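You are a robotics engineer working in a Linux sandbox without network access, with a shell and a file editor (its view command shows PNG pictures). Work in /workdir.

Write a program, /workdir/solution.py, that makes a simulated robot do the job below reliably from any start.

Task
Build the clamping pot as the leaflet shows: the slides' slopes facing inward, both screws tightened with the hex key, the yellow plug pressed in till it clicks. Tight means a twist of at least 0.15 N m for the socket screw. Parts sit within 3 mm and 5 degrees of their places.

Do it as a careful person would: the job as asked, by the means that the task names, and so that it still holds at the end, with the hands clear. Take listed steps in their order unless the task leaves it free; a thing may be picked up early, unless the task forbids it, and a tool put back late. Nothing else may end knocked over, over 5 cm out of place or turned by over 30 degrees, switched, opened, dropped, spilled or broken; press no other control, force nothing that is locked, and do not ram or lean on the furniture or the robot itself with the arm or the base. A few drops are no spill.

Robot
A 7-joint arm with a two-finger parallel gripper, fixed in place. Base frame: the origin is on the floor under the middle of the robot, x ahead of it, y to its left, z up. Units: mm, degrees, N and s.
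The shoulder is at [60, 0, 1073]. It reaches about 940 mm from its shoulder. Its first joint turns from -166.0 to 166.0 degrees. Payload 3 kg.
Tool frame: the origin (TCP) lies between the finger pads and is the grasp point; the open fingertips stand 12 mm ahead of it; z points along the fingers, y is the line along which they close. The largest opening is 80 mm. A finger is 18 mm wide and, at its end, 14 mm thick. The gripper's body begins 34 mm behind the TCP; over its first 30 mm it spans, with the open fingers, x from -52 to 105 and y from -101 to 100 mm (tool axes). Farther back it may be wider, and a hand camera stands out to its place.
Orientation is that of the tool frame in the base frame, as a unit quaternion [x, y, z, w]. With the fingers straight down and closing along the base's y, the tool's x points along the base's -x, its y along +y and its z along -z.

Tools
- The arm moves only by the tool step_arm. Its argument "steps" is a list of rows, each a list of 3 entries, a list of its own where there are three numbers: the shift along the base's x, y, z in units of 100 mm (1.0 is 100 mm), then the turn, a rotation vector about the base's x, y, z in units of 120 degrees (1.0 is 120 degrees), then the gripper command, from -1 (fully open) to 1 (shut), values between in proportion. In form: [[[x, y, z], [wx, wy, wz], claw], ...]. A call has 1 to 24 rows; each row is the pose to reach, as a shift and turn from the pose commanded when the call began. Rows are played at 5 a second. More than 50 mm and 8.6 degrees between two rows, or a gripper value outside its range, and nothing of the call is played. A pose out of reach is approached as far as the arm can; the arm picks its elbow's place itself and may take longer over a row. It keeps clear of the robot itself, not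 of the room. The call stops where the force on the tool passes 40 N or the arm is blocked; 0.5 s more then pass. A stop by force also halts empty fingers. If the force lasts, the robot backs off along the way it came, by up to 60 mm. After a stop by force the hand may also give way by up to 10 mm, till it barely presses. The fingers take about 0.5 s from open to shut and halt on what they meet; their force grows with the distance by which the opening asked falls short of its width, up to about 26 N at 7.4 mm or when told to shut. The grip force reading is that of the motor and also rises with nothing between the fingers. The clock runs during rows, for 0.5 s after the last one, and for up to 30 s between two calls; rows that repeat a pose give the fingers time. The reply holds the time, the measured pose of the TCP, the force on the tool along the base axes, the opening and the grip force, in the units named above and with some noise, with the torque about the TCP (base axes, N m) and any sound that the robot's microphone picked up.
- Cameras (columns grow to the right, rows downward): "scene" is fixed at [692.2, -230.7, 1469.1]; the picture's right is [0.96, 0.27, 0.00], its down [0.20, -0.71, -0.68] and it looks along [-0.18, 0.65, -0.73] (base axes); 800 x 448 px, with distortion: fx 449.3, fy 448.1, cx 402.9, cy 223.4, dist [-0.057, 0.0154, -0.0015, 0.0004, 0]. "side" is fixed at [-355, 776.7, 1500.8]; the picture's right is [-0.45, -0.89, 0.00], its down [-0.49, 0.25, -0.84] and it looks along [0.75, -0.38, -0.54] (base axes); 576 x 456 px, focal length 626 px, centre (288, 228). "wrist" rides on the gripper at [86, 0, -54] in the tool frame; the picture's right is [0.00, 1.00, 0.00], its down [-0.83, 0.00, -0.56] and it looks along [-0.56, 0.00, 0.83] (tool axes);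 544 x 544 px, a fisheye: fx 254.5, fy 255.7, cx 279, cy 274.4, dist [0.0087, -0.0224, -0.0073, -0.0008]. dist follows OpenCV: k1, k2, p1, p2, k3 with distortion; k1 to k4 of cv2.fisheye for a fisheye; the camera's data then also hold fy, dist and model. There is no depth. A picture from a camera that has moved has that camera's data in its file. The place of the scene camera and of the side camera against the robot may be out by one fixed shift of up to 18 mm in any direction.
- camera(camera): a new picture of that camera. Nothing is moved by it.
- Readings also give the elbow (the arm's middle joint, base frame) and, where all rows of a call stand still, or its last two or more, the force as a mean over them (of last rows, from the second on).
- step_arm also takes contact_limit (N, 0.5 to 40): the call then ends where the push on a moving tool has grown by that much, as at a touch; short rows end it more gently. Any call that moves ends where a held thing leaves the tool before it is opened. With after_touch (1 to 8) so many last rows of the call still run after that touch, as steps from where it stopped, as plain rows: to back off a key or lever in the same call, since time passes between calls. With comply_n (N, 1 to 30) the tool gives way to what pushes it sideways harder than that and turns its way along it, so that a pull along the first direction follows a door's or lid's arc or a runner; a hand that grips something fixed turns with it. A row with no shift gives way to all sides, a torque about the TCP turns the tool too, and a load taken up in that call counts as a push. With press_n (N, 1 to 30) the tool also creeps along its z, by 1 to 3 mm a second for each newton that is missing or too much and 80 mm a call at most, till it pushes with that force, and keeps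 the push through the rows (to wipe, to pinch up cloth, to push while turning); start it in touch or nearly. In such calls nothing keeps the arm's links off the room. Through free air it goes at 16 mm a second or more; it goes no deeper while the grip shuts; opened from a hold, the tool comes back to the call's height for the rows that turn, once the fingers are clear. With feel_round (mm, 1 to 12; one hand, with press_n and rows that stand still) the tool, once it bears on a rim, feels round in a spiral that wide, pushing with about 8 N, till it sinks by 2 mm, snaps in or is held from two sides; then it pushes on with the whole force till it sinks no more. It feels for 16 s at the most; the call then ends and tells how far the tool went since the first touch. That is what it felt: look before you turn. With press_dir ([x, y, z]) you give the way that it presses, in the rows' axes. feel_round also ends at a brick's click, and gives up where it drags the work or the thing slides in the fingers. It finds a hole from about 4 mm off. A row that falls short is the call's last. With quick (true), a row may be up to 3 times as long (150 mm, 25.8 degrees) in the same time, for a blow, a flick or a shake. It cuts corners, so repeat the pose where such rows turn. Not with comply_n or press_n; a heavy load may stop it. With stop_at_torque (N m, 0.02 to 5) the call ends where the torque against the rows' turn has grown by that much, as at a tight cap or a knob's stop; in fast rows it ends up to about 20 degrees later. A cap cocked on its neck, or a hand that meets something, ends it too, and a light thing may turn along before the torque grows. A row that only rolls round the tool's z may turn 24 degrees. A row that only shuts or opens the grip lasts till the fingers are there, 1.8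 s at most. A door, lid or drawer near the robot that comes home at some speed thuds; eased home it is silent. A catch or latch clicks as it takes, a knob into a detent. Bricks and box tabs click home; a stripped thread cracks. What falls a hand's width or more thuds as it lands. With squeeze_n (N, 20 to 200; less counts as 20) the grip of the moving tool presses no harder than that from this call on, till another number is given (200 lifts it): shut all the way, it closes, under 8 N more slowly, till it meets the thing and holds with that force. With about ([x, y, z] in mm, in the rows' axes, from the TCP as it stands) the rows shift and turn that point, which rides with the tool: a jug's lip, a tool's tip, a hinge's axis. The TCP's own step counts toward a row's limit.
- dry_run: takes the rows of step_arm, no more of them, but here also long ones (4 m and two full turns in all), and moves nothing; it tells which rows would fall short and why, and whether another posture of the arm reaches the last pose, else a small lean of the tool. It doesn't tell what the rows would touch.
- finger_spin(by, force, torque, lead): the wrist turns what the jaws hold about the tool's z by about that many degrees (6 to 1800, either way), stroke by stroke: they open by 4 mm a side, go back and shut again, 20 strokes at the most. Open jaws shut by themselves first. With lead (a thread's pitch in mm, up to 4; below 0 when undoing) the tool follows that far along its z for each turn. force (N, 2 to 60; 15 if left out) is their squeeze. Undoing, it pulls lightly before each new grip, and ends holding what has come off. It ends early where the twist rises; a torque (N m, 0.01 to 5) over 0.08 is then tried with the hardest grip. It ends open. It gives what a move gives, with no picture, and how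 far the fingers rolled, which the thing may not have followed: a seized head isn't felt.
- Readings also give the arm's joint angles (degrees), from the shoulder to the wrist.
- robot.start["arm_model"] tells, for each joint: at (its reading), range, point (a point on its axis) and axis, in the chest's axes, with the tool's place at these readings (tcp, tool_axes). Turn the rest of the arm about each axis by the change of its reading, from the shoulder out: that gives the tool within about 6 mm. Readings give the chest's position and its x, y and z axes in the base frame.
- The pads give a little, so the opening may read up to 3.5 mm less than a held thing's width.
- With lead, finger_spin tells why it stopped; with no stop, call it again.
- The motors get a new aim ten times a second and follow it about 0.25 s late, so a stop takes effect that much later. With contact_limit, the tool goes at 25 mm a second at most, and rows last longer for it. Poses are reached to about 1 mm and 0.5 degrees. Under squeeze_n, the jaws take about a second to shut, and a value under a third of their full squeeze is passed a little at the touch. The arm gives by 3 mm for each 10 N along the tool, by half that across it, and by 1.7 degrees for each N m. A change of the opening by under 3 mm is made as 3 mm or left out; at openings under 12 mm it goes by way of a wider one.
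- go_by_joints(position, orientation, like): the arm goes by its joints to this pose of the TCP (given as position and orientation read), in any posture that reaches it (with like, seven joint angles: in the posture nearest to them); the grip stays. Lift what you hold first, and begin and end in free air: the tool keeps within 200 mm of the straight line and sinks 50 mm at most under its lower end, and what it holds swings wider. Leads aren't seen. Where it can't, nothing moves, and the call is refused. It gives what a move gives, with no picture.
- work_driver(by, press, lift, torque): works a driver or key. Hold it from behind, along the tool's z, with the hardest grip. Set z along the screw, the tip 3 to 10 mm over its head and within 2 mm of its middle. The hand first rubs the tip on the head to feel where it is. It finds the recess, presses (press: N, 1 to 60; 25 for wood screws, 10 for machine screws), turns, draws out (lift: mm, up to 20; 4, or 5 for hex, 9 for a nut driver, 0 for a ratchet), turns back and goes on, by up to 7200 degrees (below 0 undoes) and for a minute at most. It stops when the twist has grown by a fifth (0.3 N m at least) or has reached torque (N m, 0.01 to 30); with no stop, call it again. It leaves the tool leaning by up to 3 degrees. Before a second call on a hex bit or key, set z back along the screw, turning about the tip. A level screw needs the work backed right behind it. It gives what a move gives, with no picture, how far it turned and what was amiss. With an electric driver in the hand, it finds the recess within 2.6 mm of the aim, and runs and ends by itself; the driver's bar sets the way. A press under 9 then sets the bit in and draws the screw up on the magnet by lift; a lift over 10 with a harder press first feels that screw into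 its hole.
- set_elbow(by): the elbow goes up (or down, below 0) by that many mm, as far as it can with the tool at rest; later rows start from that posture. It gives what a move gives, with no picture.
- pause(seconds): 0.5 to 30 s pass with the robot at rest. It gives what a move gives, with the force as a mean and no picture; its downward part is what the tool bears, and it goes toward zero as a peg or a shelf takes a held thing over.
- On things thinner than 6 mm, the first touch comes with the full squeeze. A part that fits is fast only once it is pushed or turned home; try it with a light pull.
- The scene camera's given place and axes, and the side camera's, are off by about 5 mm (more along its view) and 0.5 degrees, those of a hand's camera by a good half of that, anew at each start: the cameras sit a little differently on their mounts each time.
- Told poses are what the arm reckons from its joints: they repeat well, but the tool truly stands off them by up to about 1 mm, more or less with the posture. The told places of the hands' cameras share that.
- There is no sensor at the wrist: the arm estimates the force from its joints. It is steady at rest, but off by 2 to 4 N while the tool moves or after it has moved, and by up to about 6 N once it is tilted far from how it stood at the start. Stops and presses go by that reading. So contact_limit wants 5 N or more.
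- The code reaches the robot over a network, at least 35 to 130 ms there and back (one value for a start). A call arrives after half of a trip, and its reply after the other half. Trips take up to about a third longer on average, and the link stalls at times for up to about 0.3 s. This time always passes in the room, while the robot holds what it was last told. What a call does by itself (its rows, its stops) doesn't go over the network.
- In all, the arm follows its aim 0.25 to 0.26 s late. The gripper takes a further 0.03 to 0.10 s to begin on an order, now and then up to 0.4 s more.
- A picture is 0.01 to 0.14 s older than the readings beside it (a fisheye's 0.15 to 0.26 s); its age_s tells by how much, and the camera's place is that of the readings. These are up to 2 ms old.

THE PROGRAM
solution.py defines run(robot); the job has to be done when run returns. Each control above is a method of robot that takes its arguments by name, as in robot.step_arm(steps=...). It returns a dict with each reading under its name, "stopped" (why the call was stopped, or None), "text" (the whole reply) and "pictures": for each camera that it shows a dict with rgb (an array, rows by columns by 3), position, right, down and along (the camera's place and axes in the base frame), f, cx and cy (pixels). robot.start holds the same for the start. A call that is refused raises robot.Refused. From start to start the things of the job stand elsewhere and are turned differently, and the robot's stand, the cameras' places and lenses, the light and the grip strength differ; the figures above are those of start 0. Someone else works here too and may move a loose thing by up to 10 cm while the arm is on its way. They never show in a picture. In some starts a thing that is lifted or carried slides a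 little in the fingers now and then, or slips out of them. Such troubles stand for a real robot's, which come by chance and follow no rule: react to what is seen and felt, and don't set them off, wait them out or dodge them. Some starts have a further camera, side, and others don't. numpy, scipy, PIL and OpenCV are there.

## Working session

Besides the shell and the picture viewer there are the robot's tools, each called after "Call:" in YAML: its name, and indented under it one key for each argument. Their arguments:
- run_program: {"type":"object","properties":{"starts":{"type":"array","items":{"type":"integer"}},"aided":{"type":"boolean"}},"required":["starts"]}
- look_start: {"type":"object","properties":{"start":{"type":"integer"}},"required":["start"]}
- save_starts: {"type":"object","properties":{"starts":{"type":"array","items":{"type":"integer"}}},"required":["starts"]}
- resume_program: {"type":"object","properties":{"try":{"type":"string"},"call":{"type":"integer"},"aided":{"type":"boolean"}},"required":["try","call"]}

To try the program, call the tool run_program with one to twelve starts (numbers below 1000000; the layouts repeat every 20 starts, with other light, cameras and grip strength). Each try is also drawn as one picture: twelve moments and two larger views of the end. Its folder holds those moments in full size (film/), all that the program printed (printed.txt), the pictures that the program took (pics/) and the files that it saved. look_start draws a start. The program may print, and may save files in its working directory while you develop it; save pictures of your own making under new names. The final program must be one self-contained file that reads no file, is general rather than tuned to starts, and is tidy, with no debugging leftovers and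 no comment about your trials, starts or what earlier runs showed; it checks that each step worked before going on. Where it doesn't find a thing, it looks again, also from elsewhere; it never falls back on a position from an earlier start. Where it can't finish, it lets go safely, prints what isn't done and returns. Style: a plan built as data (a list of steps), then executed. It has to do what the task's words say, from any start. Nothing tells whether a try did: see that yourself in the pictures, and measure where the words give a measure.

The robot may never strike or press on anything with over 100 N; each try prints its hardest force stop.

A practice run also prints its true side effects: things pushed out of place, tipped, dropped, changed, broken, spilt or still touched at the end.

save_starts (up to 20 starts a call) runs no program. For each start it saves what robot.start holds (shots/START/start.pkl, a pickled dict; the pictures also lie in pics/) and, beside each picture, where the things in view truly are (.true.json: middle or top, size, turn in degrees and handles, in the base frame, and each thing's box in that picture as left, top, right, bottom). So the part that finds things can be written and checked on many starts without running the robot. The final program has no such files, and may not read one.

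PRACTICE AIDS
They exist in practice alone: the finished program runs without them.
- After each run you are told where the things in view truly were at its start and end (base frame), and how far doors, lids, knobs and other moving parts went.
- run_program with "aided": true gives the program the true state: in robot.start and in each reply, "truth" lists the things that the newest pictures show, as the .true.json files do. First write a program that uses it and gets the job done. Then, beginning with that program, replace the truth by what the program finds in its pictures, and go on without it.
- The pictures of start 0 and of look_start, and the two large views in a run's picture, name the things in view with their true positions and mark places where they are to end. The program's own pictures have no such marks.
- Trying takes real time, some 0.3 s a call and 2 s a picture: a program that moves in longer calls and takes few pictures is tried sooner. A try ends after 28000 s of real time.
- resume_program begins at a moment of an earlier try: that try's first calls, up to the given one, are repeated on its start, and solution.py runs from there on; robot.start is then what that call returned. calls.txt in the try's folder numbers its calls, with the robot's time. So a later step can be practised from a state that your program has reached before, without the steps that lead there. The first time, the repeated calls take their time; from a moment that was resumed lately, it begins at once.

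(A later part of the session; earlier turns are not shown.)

```bash
cd /workdir && cat src/65_grasp.py src/70_bench.py
```

```text
# ---------------------------------------------------------------- planning how to take and put a part

MOST_LEAN = 57.0
GAPS = ((12.0, 0.0), (6.0, 0.5))        # by how much the fingers open wider than the part, and the cost of that
SQUARE = [(0, 0)]                       # by how much the fingers come askew: about the vertical, and about the level
ROLLED = [(0, roll) for roll in (0, -7, 7, -14, 14)]
ASKEW = [(yaw, roll) for yaw in (0, -8, 8, -16, 16) for _, roll in ROLLED]
RELEASE = 6.0
ELBOW_ROOM = Shape().body(drum(35, 3, 30))
MARGINS = ((1, 0.6, np.inf), (2, 0.6, 1.0), (2, 2.0, 0.25), (4, 0.6, 0.5), (7, 0.6, 0.2))      # sideways, upward, cost if less
LOW_CORNERS = np.vstack([box((97,), (-16, 16), (-46,)), box((-52,), (-22, 22), (-49,)), box((-21, 21), (-102, 102), (-34,))])


@functools.lru_cache(maxsize=None)
def fingertips(opening):
    ends = box(np.linspace(-9, 9, 5), (0, 4.7, 9.3, 14), (12,))
    sides = box((-9, 9), (0, 7, 14), (7, 2, -4))
    return np.vstack([(np.vstack([ends, sides]) + Y * opening / 2) * (1, side, 1) for side in (1, -1)])


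@dataclass(eq=False)
class Hold:
    """The tool turned one way against a part, and the places where its centre may then be. All in the part's axes."""
    width: float
    rotation: np.ndarray
    places: np.ndarray
    costs: np.ndarray


@functools.lru_cache(maxsize=None)
def holds(kind):
    """A hold is the cheaper, the more of the part lies well inside the pads."""
    found, offsets = [], box(np.arange(-13.5, 14, 1.5), [0], np.arange(-24, 8.0))
    twins = np.array(kind.twins)[:, :3, :3]
    for pinch in kind.pinches:
        middle, choices = pinch.patch.mean(0), []
        for flip, pitch in itertools.product((0, 180), range(0, 360, 10)):
            rotation = swing(Y, pinch.axis) @ turn(Y * pitch) @ turn(Z * flip)
            if any(abs(twins @ rotation - earlier).max((1, 2)).min() < 0.04 for earlier, _, _ in choices):
                continue
            x, _, z = np.moveaxis((pinch.patch - middle) @ rotation - offsets[:, None], -1, 0)
            covered = (ramp(9 - abs(x), 0.5, 6) * ramp(12 - z, 0.3, 4) * ramp(z, -6, -3)).sum(1)
            choices.append((rotation, middle + offsets @ rotation.T, covered))
        best = max(covered.max() for *_, covered in choices)
        for rotation, places, covered in choices:
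            good = covered > 0.05 * best
            tips = places[good, None] + fingertips(pinch.width + 5) @ rotation.T
            good[good] = np.all([solid.gaps(tips).max(2).min(1) > 1.2 for solid in kind.shape.solids], axis=0)
            if good.any():
                off_centre = ((places[good] - middle) @ rotation[:, 0] / 12) ** 2
                found.append(Hold(pinch.width, rotation, places[good], 0.4 * (best / covered[good]) ** 0.8 + 0.3 * off_centre))
    return found


def suits(hold, pose, most_lean):
    """Whether, with the part at that pose, the fingers close about level and point down enough."""
    _, closing, fingers = pose[2, :3] @ hold.rotation
    return abs(closing) < 0.2 and -fingers > np.cos(np.radians(most_lean))


@dataclass(eq=False)
class Reach:
    """One end of a move: a hold on the part at some pose, with what each of the hold's places costs there."""
    hold: Hold
    pose: np.ndarray
    opening: float
    costs: np.ndarray
    spent: bool = False


@dataclass
class Move:
    tool: np.ndarray        # where the part is taken
    way: list               # the shifts that lead away from there
    opening: float
    width: float
    held: np.ndarray        # the part's pose in the tool's axes
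    goal: np.ndarray = None         # its pose as it is let go
    cost: float = 0.0
    settled: np.ndarray = None      # its pose after that, where it is only put down to be taken anew


class Planner:
    """Finds ways to carry a part among the other things."""

    def __init__(self, things):
        self.things, self.room, self.maps = things, Room(things), {}

    def ground(self, points):
        """Under each point, the heights that the fingers have to stay above, one for each of the margins."""
        centre = tuple((points.reshape(-1, 3)[0, :2] / 50).round() * 50)
        if centre not in self.maps:
            tops = heights(self.things, grid(np.r_[centre, 0], 150, 1.0)).astype(np.float32)
            self.maps[centre] = np.dstack([cv2.dilate(tops, (disc(side) > 0).astype(np.uint8)) + up for side, up, _ in MARGINS])
        cells = (points[..., :2] - centre + 150.5).astype(int).clip(0, 300)
        return self.maps[centre][cells[..., 1], cells[..., 0]]

    def reach(self, hold, pose, opening, extra=0.0, floor=0.0):
        """The hold on a part at that pose, in a list that is empty if the arm or the fingers can't get there."""
        tool = pose @ pose_of(hold.places[hold.costs.argmin()], hold.rotation)
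        if strain(tool) > 0:
            return []
        outposts = np.vstack([fingertips(opening) @ tool[:3, :3].T, LOW_CORNERS @ tool[:3, :3].T - Z * BULK_MARGIN])
        tips = carry(pose, hold.places)[:, None] + outposts
        costs = np.where((tips[..., 2:] < np.maximum(self.ground(tips), floor)).any(1), [cost for *_, cost in MARGINS], 0).sum(1)
        lean, yaw, bearing = lean_and_yaw(tool)
        costs += extra + lean @ lean / 30 ** 2 + ((yaw - bearing - 30) / 250) ** 2 + ramp(strain(tool), -25, 0)
        return [Reach(hold, pose, opening, costs)] if np.isfinite(costs).any() else []

    def takes(self, part, skews):
        """The ways to close the fingers on the part. Coming at it askew, they line it up as they close."""
        found, floor = [], part.corners[:, 2].min() + part.kind.sill
        for hold, twin in itertools.product(holds(part.kind), part.kind.twins):
            pose = part.pose @ twin
            closing = pose[:3, :3] @ hold.rotation[:, 1]
            for (yaw, roll), (gap, extra) in itertools.product(skews, GAPS) if suits(hold, pose, MOST_LEAN) else ():
                skew = np.hypot(yaw, roll)
                turned = pose_of(part.middle, turn(Z * yaw + np.cross(closing, Z) * roll)) @ pose_of(-part.middle) @ pose
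                cost = extra + skew / 10 + 5 * abs(closing[2])
                found += self.reach(hold, turned, hold.width + gap + 0.25 * skew, cost, floor)
        return found

    def way_out(self, part, tool, opening, straight=False):
        """Shifts by which the hand gets from the tool pose into the open with the part: straight up, or along the fingers."""
        rise = Z * (3 + max(0, self.ground(part.corners)[:, 3].max() - part.corners[:, 2].min()))
        for way in ([np.maximum(rise, 40 * Z)], [rise, rise - 55 * tool[:3, 2]])[:1 if straight else 2]:
            stops = [Z, *way, way[-1] + 120 * Z]
            if all(hand_clearance(self.room, shifted(tool, a), b - a, opening, 0.5) >= 0.5 for a, b in zip(stops, stops[1:])) \
                    and self.room.clearance(part.shape, shifted(part.pose, way[-1]), 120 * Z, 2) >= 2:
                return way
        return None

    def moves(self, kind, takes, goals, most_lean=MOST_LEAN):
        """The ways to bring a part to one of the goals with one hold, the best first."""
        options = []
        for hold, group in itertools.groupby(takes, key=lambda take: take.hold):
            puts = [put for goal in goals if suits(hold, goal, most_lean) for put in self.reach(hold, goal, hold.width + RELEASE)]
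            for take in group if puts else ():
                totals = hold.costs + take.costs + np.array([put.costs for put in puts])
                options += [(total[best], best, take, put) for put, total, best in zip(puts, totals, totals.argmin(1))]
        for cost, best, take, put in sorted(options, key=lambda option: option[0]):
            if cost < np.inf and not take.spent and not put.spent:
                grip = pose_of(take.hold.places[best], take.hold.rotation)
                if not (way := self.way_out(Thing(kind, take.pose), take.pose @ grip, take.opening)):
                    take.spent = True
                    continue
                put.spent = True
                if self.way_out(Thing(kind, put.pose), put.pose @ grip, put.opening, straight=True):
                    yield Move(take.pose @ grip, way, take.opening, take.hold.width, inverse(grip), put.pose, cost)

    def to_seats(self, part, seats, most_lean, skews):
        goals = [seat @ twin for seat in seats for twin in part.kind.twins]
        return self.moves(part.kind, self.takes(part, skews), goals, most_lean)

    def to_rests(self, part, places, rests, skews):
        """Moves to one of the places, in each of the part's first so many rests."""
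        kind, takes = part.kind, self.takes(part, skews) if rests else []
        for down, period in kind.rests[:rests]:
            flats = [kind.resting(down, place, yaw) for place in places for yaw in range(0, period or 1, 45)]
            goals = [(goal @ twin, flat) for flat in flats for goal in set_downs(kind, flat) for twin in kind.twins]
            for move in self.moves(kind, takes, [goal for goal, _ in goals]):
                yield replace(move, settled=next(flat for goal, flat in goals if goal is move.goal))

    def choices(self, part, seats, most_lean, places):
        """Moves to a seat, or else to a rest from which the next hold gets farther; the plainest first."""
        kind, leads_on = part.kind, {}
        yield from itertools.takewhile(lambda move: move.cost < 3, self.to_seats(part, seats, most_lean, SQUARE))
        yield from self.to_seats(part, seats, most_lean, ROLLED)
        for skews in (SQUARE, ASKEW):
            for move in self.to_rests(part, places, part.rest + 1, skews):
                after, key = Thing(kind, move.settled), move.settled.tobytes()
                if key not in leads_on:
                    leads_on[key] = any(self.to_seats(after, seats, most_lean, SQUARE)) \
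                        or any(self.to_rests(after, places, after.rest, SQUARE))
                if leads_on[key]:
                    yield move

    def free_places(self, housing):
        """Places on the bench beside the housing where a part can be put down, those nearest to the robot first."""
        places = [place for place in ring(145, 16, housing[:3, 3] - Z * HOUSING_HEIGHT)
                  if self.room.clearance(ELBOW_ROOM, pose_of(place), Z, 1) >= 1]
        return sorted(places, key=lambda place: np.linalg.norm(place - SHOULDER))[:2]


def set_downs(kind, flat):
    """Poses from which a part that is let go settles in the flat one, rather than toppling the other way."""
    def tipped(tip):
        part = Thing(kind, nudged(flat, np.r_[0, 0, 0, tip]))
        return Thing(kind, shifted(part.pose, Z * (Thing(kind, flat).corners[:, 2].min() + 1.5 - part.corners[:, 2].min())))

    axes = np.unique([flat[:3, :3] @ pinch.axis for pinch in kind.pinches], axis=0)
    tips = [axis * tip for axis in axes for tip in kind.tips if abs(axis[2]) < 0.1]
    return [tipped(0 * Z).pose] + [tipped(tip).pose for tip in tips if tipped(1.25 * tip).middle[2] > tipped(1.15 * tip).middle[2]]


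# ---------------------------------------------------------------- the robot at the bench

TALL_PARTS, SMALL_PARTS = ["cover", "key", "plug", "bush"], ["slide", "spring", "screw", "pin"]


class Mishap(Exception):
    """Something went wrong that a new try may put right."""


class Trouble(Exception):
    """Something that the robot could not put right."""


class Bench:
    """What the robot knows of the bench, and how it gets to know it."""

    def __init__(self, robot):
        self.arm = Arm(robot)
        self.fixtures, self.loose, self.views = {}, [], []
        self.fitted = []        # the parts that are in the pot, in the housing's axes
        self.load = None        # the part in the fingers, in the tool's axes
        self.surveys = 0

    @property
    def housing(self):
        return self.fixtures["housing"].pose

    def count(self, kind):
        return sum(part.kind is kind for part in self.fitted)

    def built(self, housing=None):
        return [Thing(part.kind, (self.housing if housing is None else housing) @ part.pose) for part in self.fitted]

    def supports(self):
        """The fixtures that parts can lie on, and all else that stands on the bench."""
        supports = [thing for name, thing in self.fixtures.items() if name in ("bench", "housing", "tray", "mat")]
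        return supports, [thing for thing in self.things() if thing not in supports]

    def things(self, but=None):
        return [*self.fixtures.values(), *self.built(), *(thing for thing in self.loose if thing is not but)]

    def travel(self, goal):
        arm = self.arm
        arm.raise_elbow()
        path = route(Room(self.things()), arm.aim, goal, arm.opening, self.load, self.housing[2, 3] + 45)
        if not arm.move(*path, settle=2):
            raise Mishap(arm.stopped or "the arm fell short")

    def look_from(self, poses):
        views = []
        self.arm.grip(80)
        while poses:
            poses = sorted(poses, key=lambda pose: len(between(self.arm.aim, pose)))
            self.travel(poses.pop(0))
            views.append(self.arm.look())
        return views

    def find_housing(self):
        """Looks where the first pictures suggest, and then all round the robot."""
        arm = self.arm
        places = kit_guesses([View(picture) for picture in arm.robot.start["pictures"].values()])[:4]
        looks = [(place, 300) for place in places] + [(level(angle) * 620, 400) for angle in range(120, -121, -30)]
        for place, distance in looks:
            place = np.r_[place[:2], BENCH_GUESS + HOUSING_HEIGHT]
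            pose = arm.pose_to_see(place, heading(place - SHOULDER), 5, distance)
            if strain(pose) < 0:
                arm.move(shifted(pose, Z * max(0, arm.aim[2, 3] - pose[2, 3])), pose, settle=2)
                housing = find_housing(arm.look(), place, 330)
                if housing is not None and self.calibrate(housing):
                    return
        raise Trouble("the housing was not found")

    def calibrate(self, housing):
        """Looks at the housing from all sides, which tells its place and the camera's."""
        arm, centre, views = self.arm, housing[:3, 3], []
        for yaw, tilt, distance in ((0, 0, 165), (-85, 5, 165), (-85, 30, 165), (0, -20, 200), (85, 5, 165), (85, 30, 165)):
            pose = arm.pose_to_see(centre, heading(centre - SHOULDER) + yaw, tilt, distance)
            if strain(pose) < 0:
                arm.move(pose, settle=2)
                views.append(arm.look())
        sightings = [(view, find_housing(view, centre, 80, heading(housing[:, 0]))) for view in views]
        sightings = [pair for pair in sightings if pair[1] is not None]
        if len(sightings) < 3:
            return False
        arm.mount, housing, _ = calibrate(*zip(*sightings), arm.mount)
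        for view in views:
            view.pose = view.tool @ arm.mount
        self.views = views
        self.fixtures = {"bench": Thing(KINDS["bench"], shifted(housing, -Z * HOUSING_HEIGHT)),
                         "housing": Thing(KINDS["housing"], housing)}
        return True

    def find_fixtures(self):
        fixtures = self.fixtures
        known = [fixtures["housing"]]
        leaflet = find_leaflet(self.views, self.housing) or fixtures.get("leaflet")
        known += [leaflet] if leaflet else []
        for thing in (leaflet, *(find_slab(KINDS[name], self.views, self.housing, known) for name in ("tray", "mat"))):
            if thing:
                fixtures[thing.kind.name] = thing
        if leaflet and "mat" in fixtures:
            mat = fixtures["mat"].pose[:3, 3] - Z * MAT_HEIGHT
            outward = leaflet.pose[:3, 0] * np.sign(leaflet.pose[:3, 0] @ (mat - self.housing[:3, 3]))
            fixtures["other job"] = Thing(KINDS["other job"], upright(mat + OWN_SPACE * outward, heading(outward)))

    def look_at(self, spots, targets, distance, earlier, times, least, subjects=()):
        """New pictures, till the spots have been seen that many times from about that distance."""
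        poses = view_poses(self.arm, Room([*self.things(), *subjects]), targets, distance)
        hiders = [thing for thing in self.things() if thing not in subjects]
        chosen = choose_views(earlier, [self.arm.view_from(pose) for pose in poses], spots, hiders, times, 1.2 * distance, least)
        return self.look_from([view.tool for view in chosen])

    def scan(self, margin, distance, times):
        """Takes pictures till the bench is well seen out to that far from the kit."""
        floor = self.housing[2, 3] - HOUSING_HEIGHT
        points = grid(self.housing[:3, 3] * (1, 1, 0), 600, 20)
        kit = [thing for name, thing in self.fixtures.items() if name in ("housing", "tray", "mat")]
        away = 20 * ndimage.distance_transform_edt(heights(kit, points) == 0)
        points[..., 2] = heights(list(self.fixtures.values()), points)
        wanted = (away <= margin + 70 * (3 - len(kit))) & (points[..., 2] < floor + 65) \
            & (np.linalg.norm(points[..., :2] - SHOULDER[:2], axis=2) < 900)
        targets = points[::4, ::4][wanted[::4, ::4]] * (1, 1, 0) + Z * floor
        self.views += self.look_at(points[wanted] + 6 * Z, targets, distance, self.views, times, 3.0)

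    def look_closely(self, *things):
        """Pictures of the things from near by, and from different sides."""
        spots = np.vstack([thing.middle + ring(0.7 * thing.kind.radius, 6) + Z * 0.5 * (thing.corners[:, 2].max() - thing.middle[2])
                           for thing in things])
        middle = np.mean([thing.middle for thing in things], axis=0)
        radius = max(np.linalg.norm(thing.middle - middle) + thing.kind.radius for thing in things)
        for distance in 110 + radius * np.array([1, 3, 6]):
            views = self.look_at(spots, [middle], distance, [], 2.5, 0.05 * len(spots), things)
            if len(views) > 1:
                break
        return views

    def take_stock(self, names):
        self.loose = [thing for thing in self.loose if thing.kind.name not in names]
        for kind in (KINDS[name] for name in names):
            if self.count(kind) < kind.count:
                found = detect(kind, self.views, self.housing[:3, 3], 420, *self.supports())
                self.loose += sorted(found[:kind.count - self.count(kind)], key=lambda part: part.rest)

    def survey(self):
        """Finds the fixtures and all loose parts. Each time it looks farther, and from more sides."""
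        if self.surveys:
            self.views = []
        else:
            self.find_housing()
            self.find_fixtures()
        self.scan(50, 260, 1)
        self.find_fixtures()
        if not all(name in self.fixtures for name in ("tray", "mat", "leaflet")):
            self.scan(120, 260, 2)
            self.find_fixtures()
        self.take_stock(TALL_PARTS)
        self.scan(90 + 40 * min(self.surveys, 4), 190, 2.5 + 0.5 * min(self.surveys, 2))
        self.find_fixtures()
        self.take_stock(TALL_PARTS + SMALL_PARTS)
        self.surveys += 1

    def confirm(self, part):
        """The part as close pictures show it; None if it is not there. Either way, the stock is put right."""
        views = self.look_closely(part)
        place = self.loose.index(part)
        self.loose.remove(part)
        found = detect(part.kind, views, part.middle, 25 + part.kind.radius, *self.supports())
        seen = best_of([*found[:1], settle(part.kind, part.pose, views, self.things())])
        leaning = settle(part.kind, seen.pose, views, self.things(), LEANING)
        if leaning.score > seen.score + 0.08 and angle_between(leaning.pose[:3, 2], seen.pose[:3, 2]) > 5:
            seen = settle(part.kind, leaning.pose, views, self.things(), LEANING)
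        if seen.score < 0.3:
            return None
        self.loose.insert(place, seen)
        return seen
```

```bash
cd /workdir && cat src/80_job.py src/90_plan.py; cat devrun.py lib.py ed.py build.sh
```

```text
# ---------------------------------------------------------------- building the pot

@dataclass
class Fitting:
    """Where the parts of one kind go, and how they get there."""
    kind: Kind
    seats: list             # their poses in the housing's axes
    lead: list              # the offsets from the seat (outward, up) that they pass; at the last one they are let go
    most_lean: float        # of the tool as it brings them
    slack: float = 2.0      # how far short of the last offset they may be let go
    feel: bool = False      # whether they can be felt into their hole


NUDGES = [(0, 0), (0.8, 0), (-0.8, 0), (0, 0.8), (0, -0.8)]       # outward and sideways, for one try after the other
IN_HAND = (1.0, 0.3, 2.0, 1.0, 6.0, 1.0)        # how far a part may be out in the tool's axes
KEY_GRIP, KEY_DEPTH = 97.0, 42.0                # the handle's middle above the tip, and the tip below the holder's mouth
HEAD_TOP_TIGHT, PLUG_TOP = 25.5, 43.5           # above the housing


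def outward(seat):
    return level(heading(seat[:3, 3]))


class Job(Bench):
    """The steps of the job."""

    def __init__(self, robot):
        super().__init__(robot)
        self.width = None       # the opening as the fingers closed on the load
        self.key_home = None

    # ------------------------------------------------------------ taking and letting go

    def take(self, part, move):
        arm = self.arm
        arm.grip(move.opening)
        self.travel(shifted(move.tool, move.way[-1]))
        seen = settle(part.kind, part.pose, [arm.look()], self.things(part), (0.7, 0.7, 0.1, 0.1, 0.1, 1))
        if seen.score < 0.1:
            raise Mishap(f"the {part.kind.name} is no longer there")
        tool = shifted(move.tool, (seen.middle - part.middle).clip(-1.5, 1.5) * (seen.score > 0.3))
        way = [shifted(tool, shift) for shift in move.way]
        if not arm.creep(*way[-2::-1], tool):
            if np.linalg.norm(arm.pose[:3, 3] - tool[:3, 3]) > 2.5:
                arm.move(*(pose for pose in way if pose[2, 3] > arm.pose[2, 3]), step=15)
                raise Mishap(f"the fingers met something beside the {part.kind.name}")
            arm.move(shifted(arm.pose, 0.6 * Z))
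        arm.grip(0)
        if abs(arm.opening + 1 - move.width) > 2.5:
            arm.grip(move.opening)
            arm.move(*way, step=15)
            raise Mishap(f"the fingers did not close on the {part.kind.name}")
        self.loose.remove(part)
        self.load = Thing(part.kind, shifted(move.held, carry(inverse(arm.pose), tool[:3, 3]) * (1, 0, 1)))
        self.width, arm.heard = arm.opening, ""
        arm.move(*way, step=15)
        self.check_grip()

    def check_grip(self):
        if self.arm.opening < self.width - 3:
            raise Mishap(f"the {self.load.kind.name} slipped out")

    def see_load(self, view):
        """Puts right how the part lies in the fingers, if it has slid."""
        self.check_grip()
        kind, tool, things = self.load.kind, view.tool, self.things()
        pose = tool @ self.load.pose
        kept = settle(kind, pose, [view], things, np.multiply(IN_HAND, 0.1), tool[:3, :3])
        slid = best_of(settle(kind, shifted(pose, -Z * drop), [view], things, IN_HAND, tool[:3, :3]) for drop in (0, 3, 6))
        # One picture tells nothing of depth: along the line of sight, take the place that is most nearly under the old one.
        ray, shift = unit(slid.middle - view.eye), carry(slid.pose @ inverse(pose), tool[:3, 3]) - tool[:3, 3]
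        deeper = -ray * (ray * (1, 1, 0.1) @ shift) / (ray * (1, 1, 0.1) @ ray)
        turned = np.linalg.norm(change_between(pose, slid.pose)[3:])
        if slid.score > kept.score + 0.12 and (np.linalg.norm(shift + deeper) > 1.8 or turned > 4 + kind.grain / 3):
            self.load = Thing(kind, inverse(tool) @ shifted(slid.pose, deeper))

    def let_go(self):
        """Opens the fingers a little and draws them up. Returns the part as it was when they opened."""
        arm = self.arm
        part, self.load = Thing(self.load.kind, arm.pose @ self.load.pose), None
        arm.grip(self.width + 1 + RELEASE)
        arm.move(shifted(arm.aim, 45 * Z), step=15)
        return part

    def set_down(self, goal):
        self.travel(shifted(goal, 25 * Z) @ inverse(self.load.pose))
        self.check_grip()
        self.arm.creep(goal @ inverse(self.load.pose))
        return self.let_go()

    def recover(self):
        """After a mishap: empties the hand without dropping anything, and gets it into the open."""
        arm = self.arm
        part = self.load and Thing(self.load.kind, arm.pose @ self.load.pose, 0)
        arm.move(shifted(arm.aim, Z * max(5, self.housing[2, 3] + 70 - arm.aim[2, 3])), step=15)
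        if part and arm.opening > 3:
            place = Planner(self.things()).free_places(self.housing)[0]
            part = self.set_down(shifted(part.pose, np.r_[(place - part.middle)[:2], place[2] - part.corners[:, 2].min()]))
        self.load = None
        if part:
            self.loose.insert(0, part)

    def persist(self, action, done, tries):
        for _ in range(tries):
            if done():
                return
            try:
                action()
            except Mishap as mishap:
                print(f"Trying again: {mishap}.")
                self.recover()
        if not done():
            raise Trouble("it did not work after several tries")

    # ------------------------------------------------------------ fitting parts

    def see_pot(self, views):
        """The housing's pose as these views show it, which takes out the error of the arm's present posture."""
        covered = self.count(KINDS["cover"]) > 0
        hiders = [thing for thing in self.built() if thing.kind.name != "cover"]
        hiders += [Thing(self.load.kind, self.arm.pose @ self.load.pose)] if self.load else []
        for spread, windows in (((1, 1, 0.5, 0.1, 0.1, 0.4), (3, 2, 1.5)), ((5, 5, 0.5, 0.1, 0.1, 3), (12, 8, 5, 3, 2, 1.5))):
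            pose, agree = fit(COVER if covered else HOUSING, self.housing, views, spread, windows, hiders)
            if agree > 0.35:
                if np.linalg.norm(change_between(self.housing, pose)) > 2:
                    self.fixtures["housing"].pose = pose
                return pose
        raise Mishap("the pot is not where it stood")

    def free_seats(self, fitting):
        taken = [part.middle for part in self.fitted if part.kind is fitting.kind]
        return [seat for seat in fitting.seats if all(np.linalg.norm(carry(seat, fitting.kind.middle) - at) > 5 for at in taken)]

    def choose(self, kind, moves_of):
        """A part of that kind that is really there, and a move for it that the arm can make."""
        for listed in [thing for thing in self.loose if thing.kind is kind]:
            part = self.confirm(listed)
            for move in itertools.islice(moves_of(part) if part else (), 12):
                end = move.goal @ inverse(move.held)
                if self.arm.reaches(shifted(move.tool, move.way[-1]), move.tool, shifted(end, 40 * Z), end):
                    return part, move
        self.survey()
        raise Mishap(f"no {kind.name} could be taken")

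    def fit_one(self, fitting):
        kind, seats = fitting.kind, self.free_seats(fitting)
        away, up = fitting.lead[-1]
        goals = [self.housing @ shifted(seat, away * outward(seat) + up * Z) for seat in seats]

        def moves_of(part):
            planner = Planner(self.things(part))
            return planner.choices(part, goals, fitting.most_lean, planner.free_places(self.housing))

        part, move = self.choose(kind, moves_of)
        self.take(part, move)
        if move.settled is not None:
            self.set_down(move.goal)
            self.loose.insert(0, Thing(kind, move.settled))
            return
        seat = shifted(inverse(self.housing) @ move.goal, -up * Z)
        self.insert(fitting, seat)
        self.let_go()
        self.inspect([Thing(kind, seat)])

    def insert(self, fitting, seat):
        """Leads the part in the fingers into its seat."""
        arm, radial = self.arm, outward(seat)

        def path(housing, nudge):
            aside = nudge[0] * radial + nudge[1] * np.cross(Z, radial)
            return [housing @ shifted(seat, aside + away * radial + up * Z) @ inverse(self.load.pose) for away, up in fitting.lead]

        self.travel(shifted(path(self.housing, (0, 0))[0], 12 * Z))
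        for nudge in NUDGES:
            view = arm.look()
            self.see_load(view)
            first, *rest = path(self.see_pot([view]), nudge)
            arm.move(shifted(first, 6 * Z), step=10, settle=2)
            error = first[:3, 3] + 6 * Z - arm.pose[:3, 3] if np.linalg.norm(arm.force) < 6 else np.zeros(3)
            arm.creep(*(shifted(pose, error.clip(-1, 1)) for pose in (first, *rest)))
            self.check_grip()
            if arm.pose[2, 3] - rest[-1][2, 3] > fitting.slack and fitting.feel:
                arm.play([arm.aim] * 4, press_n=9, feel_round=3, press_dir=[0, 0, -1])
            if arm.pose[2, 3] - rest[-1][2, 3] <= fitting.slack:
                return
            arm.move(shifted(arm.pose, 4 * Z), shifted(first, 12 * Z), step=10, settle=2)
        raise Mishap(f"the {fitting.kind.name} did not go in")

    def inspect(self, parts):
        """Looks whether these parts, given in the housing's axes, are in their seats; any that is not is loose again."""
        self.fitted = [part for part in self.fitted if part not in parts]
        views = self.look_closely(*(Thing(part.kind, self.housing @ part.pose) for part in parts))
        self.fitted += parts
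        housing = self.see_pot(views)
        for part in parts:
            self.fitted.remove(part)
            things = [Thing(KINDS["housing"], housing), *self.built(housing)]
            seat = Thing(part.kind, housing @ part.pose)
            seen = settle(part.kind, seat.pose, views, things, (1.5, 1.5, 1.5, 4, 4, 4))
            raised = best_of(settle(part.kind, shifted(seat.pose, up * Z), views, things, LEANING) for up in (4, 8, 12))
            seen = raised if raised.score > seen.score + 0.08 else seen
            if seen.score > 0.25 and np.linalg.norm(seen.middle - seat.middle) < 2.5 and angle_between(seen.pose[:3, 2], seat.pose[:3, 2]) < 6:
                self.fitted.append(part)
            else:
                print(f"A {part.kind.name} is not in its seat.")
                self.loose.insert(0, seen)

    def fit_parts(self, fitting):
        self.persist(lambda: self.fit_one(fitting), lambda: not self.free_seats(fitting), 5 * len(fitting.seats) + 4)

    # ------------------------------------------------------------ the key and the plug

    def key_moves(self, key):
        """The key is held by its handle, from straight above."""
        tools = [pose_of(carry(key.pose, KEY_GRIP * Z), tool_turn(heading(key.pose[:, 0]) + flip)) for flip in (0, 180)]
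        held = pose_of(KEY_GRIP * Z, DOWN)
        return [Move(tool, [(KEY_DEPTH + 15) * Z], 40, 18.5, held, tool @ held) for tool in sorted(tools, key=strain)]

    def key_over(self, point, yaw):
        """Brings the key's tip a little over a point in the housing's axes."""
        def tool(housing, height):
            rotation = tool_turn(yaw)
            return pose_of(carry(housing, point + height * Z) - rotation @ self.load.pose[:3, 3], rotation)

        self.travel(tool(self.housing, 14))
        self.check_grip()
        view = self.arm.look()
        pose, agree = fit(KEY_SHAFT, view.tool @ self.load.pose, [view], (1.5, 1.5, 0.5, 1, 1, 0.1), (6, 4, 2, 1.5))
        if agree > 0.4:
            self.load = Thing(self.load.kind, inverse(view.tool) @ pose)
        self.arm.move(tool(self.see_pot([view]), 6), step=4, settle=2)

    def tighten(self, hole):
        arm, head = self.arm, HEAD_TOP_TIGHT + 6.5
        yaw = heading(carry(self.housing, (*hole, 0)) - SHOULDER) + 45
        for _ in range(10):
            self.key_over(np.array([*hole, head]), yaw)
            arm.read(arm.robot.work_driver(by=3600, press=10, lift=5, torque=0.6))
            arm.lose_aim()
            tip = carry(inverse(self.housing) @ arm.pose, self.load.pose[:3, 3])[2]
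            tight = "twist" in (arm.stopped or "") and tip < HEAD_TOP_TIGHT
            arm.move(shifted(arm.aim, Z * max(4, head + 10 - tip)), step=5)
            self.check_grip()
            if tight:
                return
        raise Trouble("a screw did not get tight")

    def tighten_screws(self):
        holes = list(SCREW_HOLES)

        def work():
            key, move = self.choose(KINDS["key"], self.key_moves)
            self.take(key, move)
            self.key_home = move.tool @ self.load.pose
            while holes:
                self.tighten(holes[0])
                holes.pop(0)

        self.persist(work, lambda: not holes, 4)

    def return_key(self):
        arm, home = self.arm, self.key_home
        tool = pose_of(home[:3, 3], home[:3, :3] @ DOWN)
        tool = shifted(tool, -tool[:3, :3] @ self.load.pose[:3, 3])
        self.travel(shifted(tool, (KEY_DEPTH + 8) * Z))
        arm.creep(tool)
        if arm.pose[2, 3] > tool[2, 3] + 8:
            arm.play([arm.aim] * 4, press_n=8, feel_round=5)
            arm.creep(shifted(arm.aim, Z * (tool[2, 3] - arm.aim[2, 3])))
        if arm.pose[2, 3] > tool[2, 3] + 8:
            raise Trouble("the key did not go into its holder")
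        self.loose.append(self.let_go())

    def press_plug(self):
        arm, centre = self.arm, self.housing[:3, 3]
        tool = pose_of(centre + Z * (PLUG_TOP + 12), tool_turn(heading(centre - SHOULDER)))
        arm.grip(16)
        for force in (24, 28, 30):
            self.travel(shifted(tool, 12 * Z))
            arm.creep(shifted(tool, Z))
            arm.play([arm.aim] * 12, press_n=force)
            arm.move(shifted(arm.aim, 30 * Z), step=10, settle=2)
            if "snap" in arm.heard or "click" in arm.heard:
                return
        raise Trouble("the plug did not click")

    def withdraw(self):
        self.arm.move(shifted(self.arm.aim, Z * max(0, self.housing[2, 3] + 200 - self.arm.aim[2, 3])))


# ---------------------------------------------------------------- the plan

CHANNELS = [upright((0, 0, 0), yaw) for yaw in range(0, 360, 90)]
BUSH_IN = Fitting(KINDS["bush"], [pose_of((0, 0, -12.5))], [(0, 15), (0, 0.5)], 45, slack=4, feel=True)
SLIDES_IN = Fitting(KINDS["slide"], [channel @ pose_of((25.9, 0, 0.5)) for channel in CHANNELS],
                    [(1.6, 10), (1.6, 2), (0, 2), (0, 0.7)], 15, slack=3)
SPRINGS_IN = Fitting(KINDS["spring"], [channel @ pose_of((47.9, 0, 0.5), turn(90 * Y)) for channel in CHANNELS],
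                     [(3, 18), (3, 8.5), (0, 8.5), (0, 2.7)], 15, slack=1.5)
PINS_IN = Fitting(KINDS["pin"], [pose_of((*hole, -11.5)) for hole in DOWEL_HOLES], [(0, 14), (0, 0.5)], 45, slack=4, feel=True)
COVER_ON = Fitting(KINDS["cover"], [np.eye(4)], [(0, 21), (0, 0.3)], 25, feel=True)
SCREWS_IN = Fitting(KINDS["screw"], [pose_of((*hole, -1)) for hole in SCREW_HOLES], [(0, 21), (0, 4)], 55, slack=5, feel=True)
PLUG_IN = Fitting(KINDS["plug"], [pose_of((0, 0, 25.8))], [(0, 9), (0, 1.5)], 45, slack=2.5)

PLAN = [
    ("find the kit", Job.survey),
    ("put the bush into the bore", Job.fit_parts, BUSH_IN),
    ("put the slides into the channels, slopes inward", Job.fit_parts, SLIDES_IN),
    ("put the springs behind the slides", Job.fit_parts, SPRINGS_IN),
    ("put the pins into the green holes", Job.fit_parts, PINS_IN),
    ("put the cover on the pins", Job.fit_parts, COVER_ON),
    ("put the screws into their holes", Job.fit_parts, SCREWS_IN),
    ("tighten both screws with the hex key", Job.tighten_screws),
    ("put the key back", Job.return_key),
    ("put the plug into the cover", Job.fit_parts, PLUG_IN),
    ("press the plug in till it clicks", Job.press_plug),
    ("take the hand away", Job.withdraw),
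]


def run(robot):
    job = Job(robot)
    for number, (title, action, *details) in enumerate(PLAN):
        try:
            action(job, *details)
        except (Trouble, Mishap, robot.Refused) as trouble:
            print(f"Stopped: {trouble}. Not done: {'; '.join(step[0] for step in PLAN[number:])}.")
            job.recover()
            return
        print(f"Done: {title}.")
# dev wrapper: logs pictures and key numbers; solution.py = exec of this file
exec(open('/workdir/lib.py').read())
LOG=[]; EV=[]; _run=run; T0=time.time(); J=[None]
def P(*a): print(f'[{J[0].arm.reply["t"]:.0f} #{len(LOG)}]',*a,flush=True)
def r1(x): return np.round(x,1).tolist()
TR=[]
def tru(t):
    c=[x for x in TR if t.kind.name in x['name']]
    return min(c,key=lambda x:np.linalg.norm(x['centre']-t.middle)) if c else None
def _look(a):
    r=a.robot.camera(camera='wrist'); p=r['pictures']['wrist']; j=J[0]
    fr=sys._getframe(1); names=[]
    while fr and len(names)<5: names.append(fr.f_code.co_name); fr=fr.f_back
    q={k:v for k,v in p.items() if k!='rgb'}; q['jpg']=cv2.imencode('.png',p['rgb'])[1]
    TR[:]=r.get('truth') or []
    if j.load and TR:
        t=Thing(j.load.kind,a.pose@j.load.pose); x=tru(t)
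        if x: P('  held',t.kind.name,'true-believed(tool)',r1((np.array(x['centre'])-t.middle)@a.pose[:3,:3]),'tilt',x['tilt'],'%.0f'%angle_between(t.pose[:3,2],Z),'w',a.opening)
    LOG.append(dict(truth=list(TR),pic=q,tool=a.pose,w=a.opening,tag='/'.join(names),load=j.load and (j.load.kind.name,j.load.pose),
        fixtures={k:t.pose for k,t in j.fixtures.items()},loose=[(t.kind.name,t.pose,t.score) for t in j.loose],fitted=[(t.kind.name,t.pose) for t in j.fitted]))
    return View(p,a.pose,a.opening,a.mount)
Arm.look=_look
def wrap_(cls,name,after):
    f=getattr(cls,name)
    def g(self,*a,**k):
        r=f(self,*a,**k); after(self,r,*a); return r
    setattr(cls,name,g)
_init=Bench.__init__
def init(self,robot): _init(self,robot); J[0]=self
Bench.__init__=init
def inH(p): return carry(inverse(J[0].housing),p)
def tl(p): return '%.0f/%.0f'%(np.degrees(np.arcsin(p[2,0])),np.degrees(np.arcsin(p[2,1])))
wrap_(Bench,'survey',lambda j,r:P('survey',list(j.fixtures)[2:],' '.join(f'{t.kind.name[:3]}{t.rest}:{t.score*100:.0f}' for t in j.loose)))
wrap_(Bench,'confirm',lambda j,r,p:P('confirm',p.kind.name,r1(p.middle),r and (r.rest,'%.2f'%r.score,r1(r.middle-p.middle),'lean %.0f'%angle_between(r.pose[:3,2],Z),tru(r) and r1(tru(r)['centre']-r.middle))))
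wrap_(Job,'choose',lambda j,r,*a:P('move',tl(r[1].tool),'->',tl(r[1].goal@inverse(r[1].held)),'w',r[1].width,r1(r[1].opening),'cost %.1f'%r[1].cost,'stage' if r[1].settled is not None else '', 'ways',len(r[1].way)))
wrap_(Job,'take',lambda j,r,p,m:P('took w',j.width,j.arm.opening,r1(j.load.pose[:3,3]-m.held[:3,3])))
wrap_(Job,'see_load',lambda j,r,v:P('  load',r1(j.load.pose[:3,3])))
_settle=settle
def settle(kind,pose,views,things,spread=FLAT,axes=None):
    r=_settle(kind,pose,views,things,spread,axes); fr=sys._getframe(1); n=fr.f_code.co_name
    if n=='<genexpr>': n=fr.f_back.f_back.f_code.co_name+'*'
    if n in('take','see_load','inspect') or n in('see_load*',) and not SEEN.get(len(LOG)):
        if n=='see_load*': SEEN[len(LOG)]=1
        c=change_between(pose,r.pose); c[:3]=r.middle-carry(pose,kind.middle); R=axes if axes is not None else J[0].arm.pose[:3,:3] if n=='take' else J[0].housing[:3,:3]
        P('  ',n,kind.name,'%.2f'%r.score,r1(c[:3]@R),np.round(c[3:]@R).tolist())
    return r
SEEN={}
_fit=fit
def fit(shape,pose,views,*a,**k):
    r=_fit(shape,pose,views,*a,**k); n=sys._getframe(1).f_code.co_name
    if n in('see_pot','key_over'): P('  ',n,'%.2f'%r[1],r1(change_between(pose,r[0])))
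    return r
_read=Arm.read
def read(a,reply):
    _read(a,reply)
    if 'turned' in a.text: open('driver.txt','a').write(a.text+'\n----\n')
    if J[0] and sys._getframe(1).f_code.co_name=='raise_elbow': P('  elbow',reply['joint angles'])
    elif J[0] and (a.stopped or re.search('heard|out of reach|turned',a.text)):
        j=J[0]; P('  STOP',(a.stopped or '')[:75],'|',' '.join(l[:90] for l in a.text.split('\n') if re.search('heard|out of reach|turned|first touch|amiss|recess|slip',l)),'F',r1(a.force),'w',a.opening,'at',r1(inH((a.pose@j.load.pose if j.load else a.pose)[:3,3])) if j.fixtures else '')
Arm.read=read
_let=Job.let_go
def let_go(j):
    p=j.arm.pose@j.load.pose; P('let go at',r1(inH(p[:3,3])),'F',r1(j.arm.force)); return _let(j)
Job.let_go=let_go
PLAN[0]=(PLAN[0][0],Job.survey)
def run(robot):
    try: _run(robot)
    finally:
        P('END cpu %.0f wall %.0f'%(time.process_time(),time.time()-T0))
        pickle.dump(dict(views=LOG,mount=J[0].arm.mount),open('log.pkl','wb'))
import re,copy,glob,pickle,json,sys,time
for _f in sorted(glob.glob('/workdir/src/*.py')): exec(compile(open(_f).read(),_f,'exec'))
np.set_printoptions(precision=2,suppress=True,linewidth=200)
sys.path.insert(0,'/workdir')
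from mont import mont
def draw(view,items,scale=2,crop=None,gain=1.4,things=(),outline=False):
    im=cv2.resize(np.clip(view.image[...,::-1]*gain,0,255).astype(np.uint8),None,fx=scale,fy=scale,interpolation=cv2.INTER_CUBIC)
    for shape,pose in items:
        P,_=shape.edges_from(carry(inverse(pose),view.eye),outline)
        P=carry(pose,P)
        P=P[view.shows(P,things)]
        for u in (view.project(P)+.5)*scale-.5: cv2.circle(im,(int(round(u[0])),int(round(u[1]))),1 if scale>1.2 else 0,(255,0,255),-1)
    if crop is not None:
        c=(view.project(np.array(crop[0],float))*scale).astype(int); r=int(crop[1]*scale)
        im=cv2.copyMakeBorder(im,r,r,r,r,0)[max(c[1],0):c[1]+2*r,max(c[0],0):c[0]+2*r]
    return np.ascontiguousarray(im)
TRUTHS={int(k):v for k,v in json.load(open('/workdir/truths.json')).items()}
def true(s,name): return [t for t in TRUTHS[s%20] if name in t['name']]
def load(s):
    d=pickle.load(open(glob.glob(f'/workdir/runs/00[56]_start{s}/views.pkl')[0],'rb'))
    return [View(v['pic'],v['tool'],v['w'],d['mount']) for v in d['views']],d
def runviews(run):
    d=pickle.load(open(glob.glob(f'/workdir/runs/{run}*/views.pkl')[0],'rb'))
    V=[View(v['pic'],v['tool'],v['w'],d['mount']) for v in d['views']]
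    for v,e in zip(V,d['views']): v.tag=e['tag']
    return V,d
def tcpcrop(v,size=320,r=95,items=(),z=8): return cv2.resize(draw(v,items,scale=4,crop=(carry(v.tool,Z*z),r),gain=1.4),(size,size),interpolation=cv2.INTER_AREA)
def survey(s):
    d=pickle.load(open(glob.glob(f'/workdir/runs/01[56]_start{s%20+20}/views.pkl')[0],'rb'))
    V=[View(v['pic'],v['tool'],v['w'],d['mount']) for v in d['views']]
    return V,{k:Thing(KINDS[k],p) for k,p in d['fixtures'].items()}
def dataset(run):
    d=pickle.load(open(glob.glob(f'/workdir/runs/{run}/views.pkl')[0],'rb'))
    V=[View(v['pic'],v['tool'],v['w'],d['mount']) for v in d['views']]
    for v,e in zip(V,d['views']): v.tag=e['tag']
    b=Bench.__new__(Bench); b.arm=Arm.__new__(Arm); b.arm.mount=d['mount']; b.fitted=[]; b.load=None
    b.fixtures={k:Thing(KINDS[k],p) for k,p in d['fixtures'].items()}; b.views=[v for v in V[1:] if v.tag=='scan']
    b.loose=[Thing(KINDS[n],p,sc) for n,p,sc in d.get('loose',[])]
    return b,V
def log(run):
    d=pickle.load(open(glob.glob(f'/workdir/runs/{run}/log.pkl')[0],'rb')); files=sorted(glob.glob(f'/workdir/runs/{run}/pics/*_wrist.png'),key=lambda f:int(f.split('/')[-1].split('_')[0]))[1:]
    class L(list):
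        def __getitem__(s,i):
            if isinstance(i,slice): return [s[k] for k in range(*i.indices(len(s)))]
            e=list.__getitem__(s,i)
            if 'view' not in e:
                p=dict(e['pic'],rgb=cv2.imdecode(e['pic']['jpg'],1) if 'jpg' in e['pic'] else cv2.imread(files[i])[...,::-1].copy()); v=View(p,e['tool'],e['w'],d['mount']); v.e=e; v.tag=e['tag']; e['view']=v
            return e['view']
    V=L(d['views']); V.raw=d['views']; return V
def bench_at(v):
    e=v.e; b=Job.__new__(Job); b.arm=Arm.__new__(Arm); b.arm.mount=inverse(v.tool)@v.pose; b.arm.first_picture=dict(e['pic'],rgb=v.image); b.arm.pose=b.arm.aim=v.tool; b.arm.opening=e['w']
    b.fixtures={k:Thing(KINDS[k],p) for k,p in e['fixtures'].items()}; b.loose=[Thing(KINDS[n],p,sc) for n,p,sc in e['loose']]
    b.fitted=[Thing(KINDS[n],p) for n,p in e['fitted']]; b.load=e['load'] and Thing(KINDS[e['load'][0]],e['load'][1]); return b
def tr(v,name): return [(x['centre'],x['tilt'],x['yaw']) for x in v.e.get('truth',[]) if name in x['name']]
def sub(f,a,b,n=1):
    f=f if '.' in f else __import__('glob').glob(f'/workdir/src/{f}*')[0]
    s=open(f).read(); assert s.count(a)>=1,(f,a); open(f,'w').write(s.replace(a,b) if n==0 else s.replace(a,b,n))
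def cut(f,a,b,new):
    f=f if '.' in f else __import__('glob').glob(f'/workdir/src/{f}*')[0]
    s=open(f).read(); i=s.index(a); j=s.index(b,i) if b else len(s); open(f,'w').write(s[:i]+new+s[j:])
#!/bin/sh
cat /workdir/src/*.py > /workdir/solution.py
```

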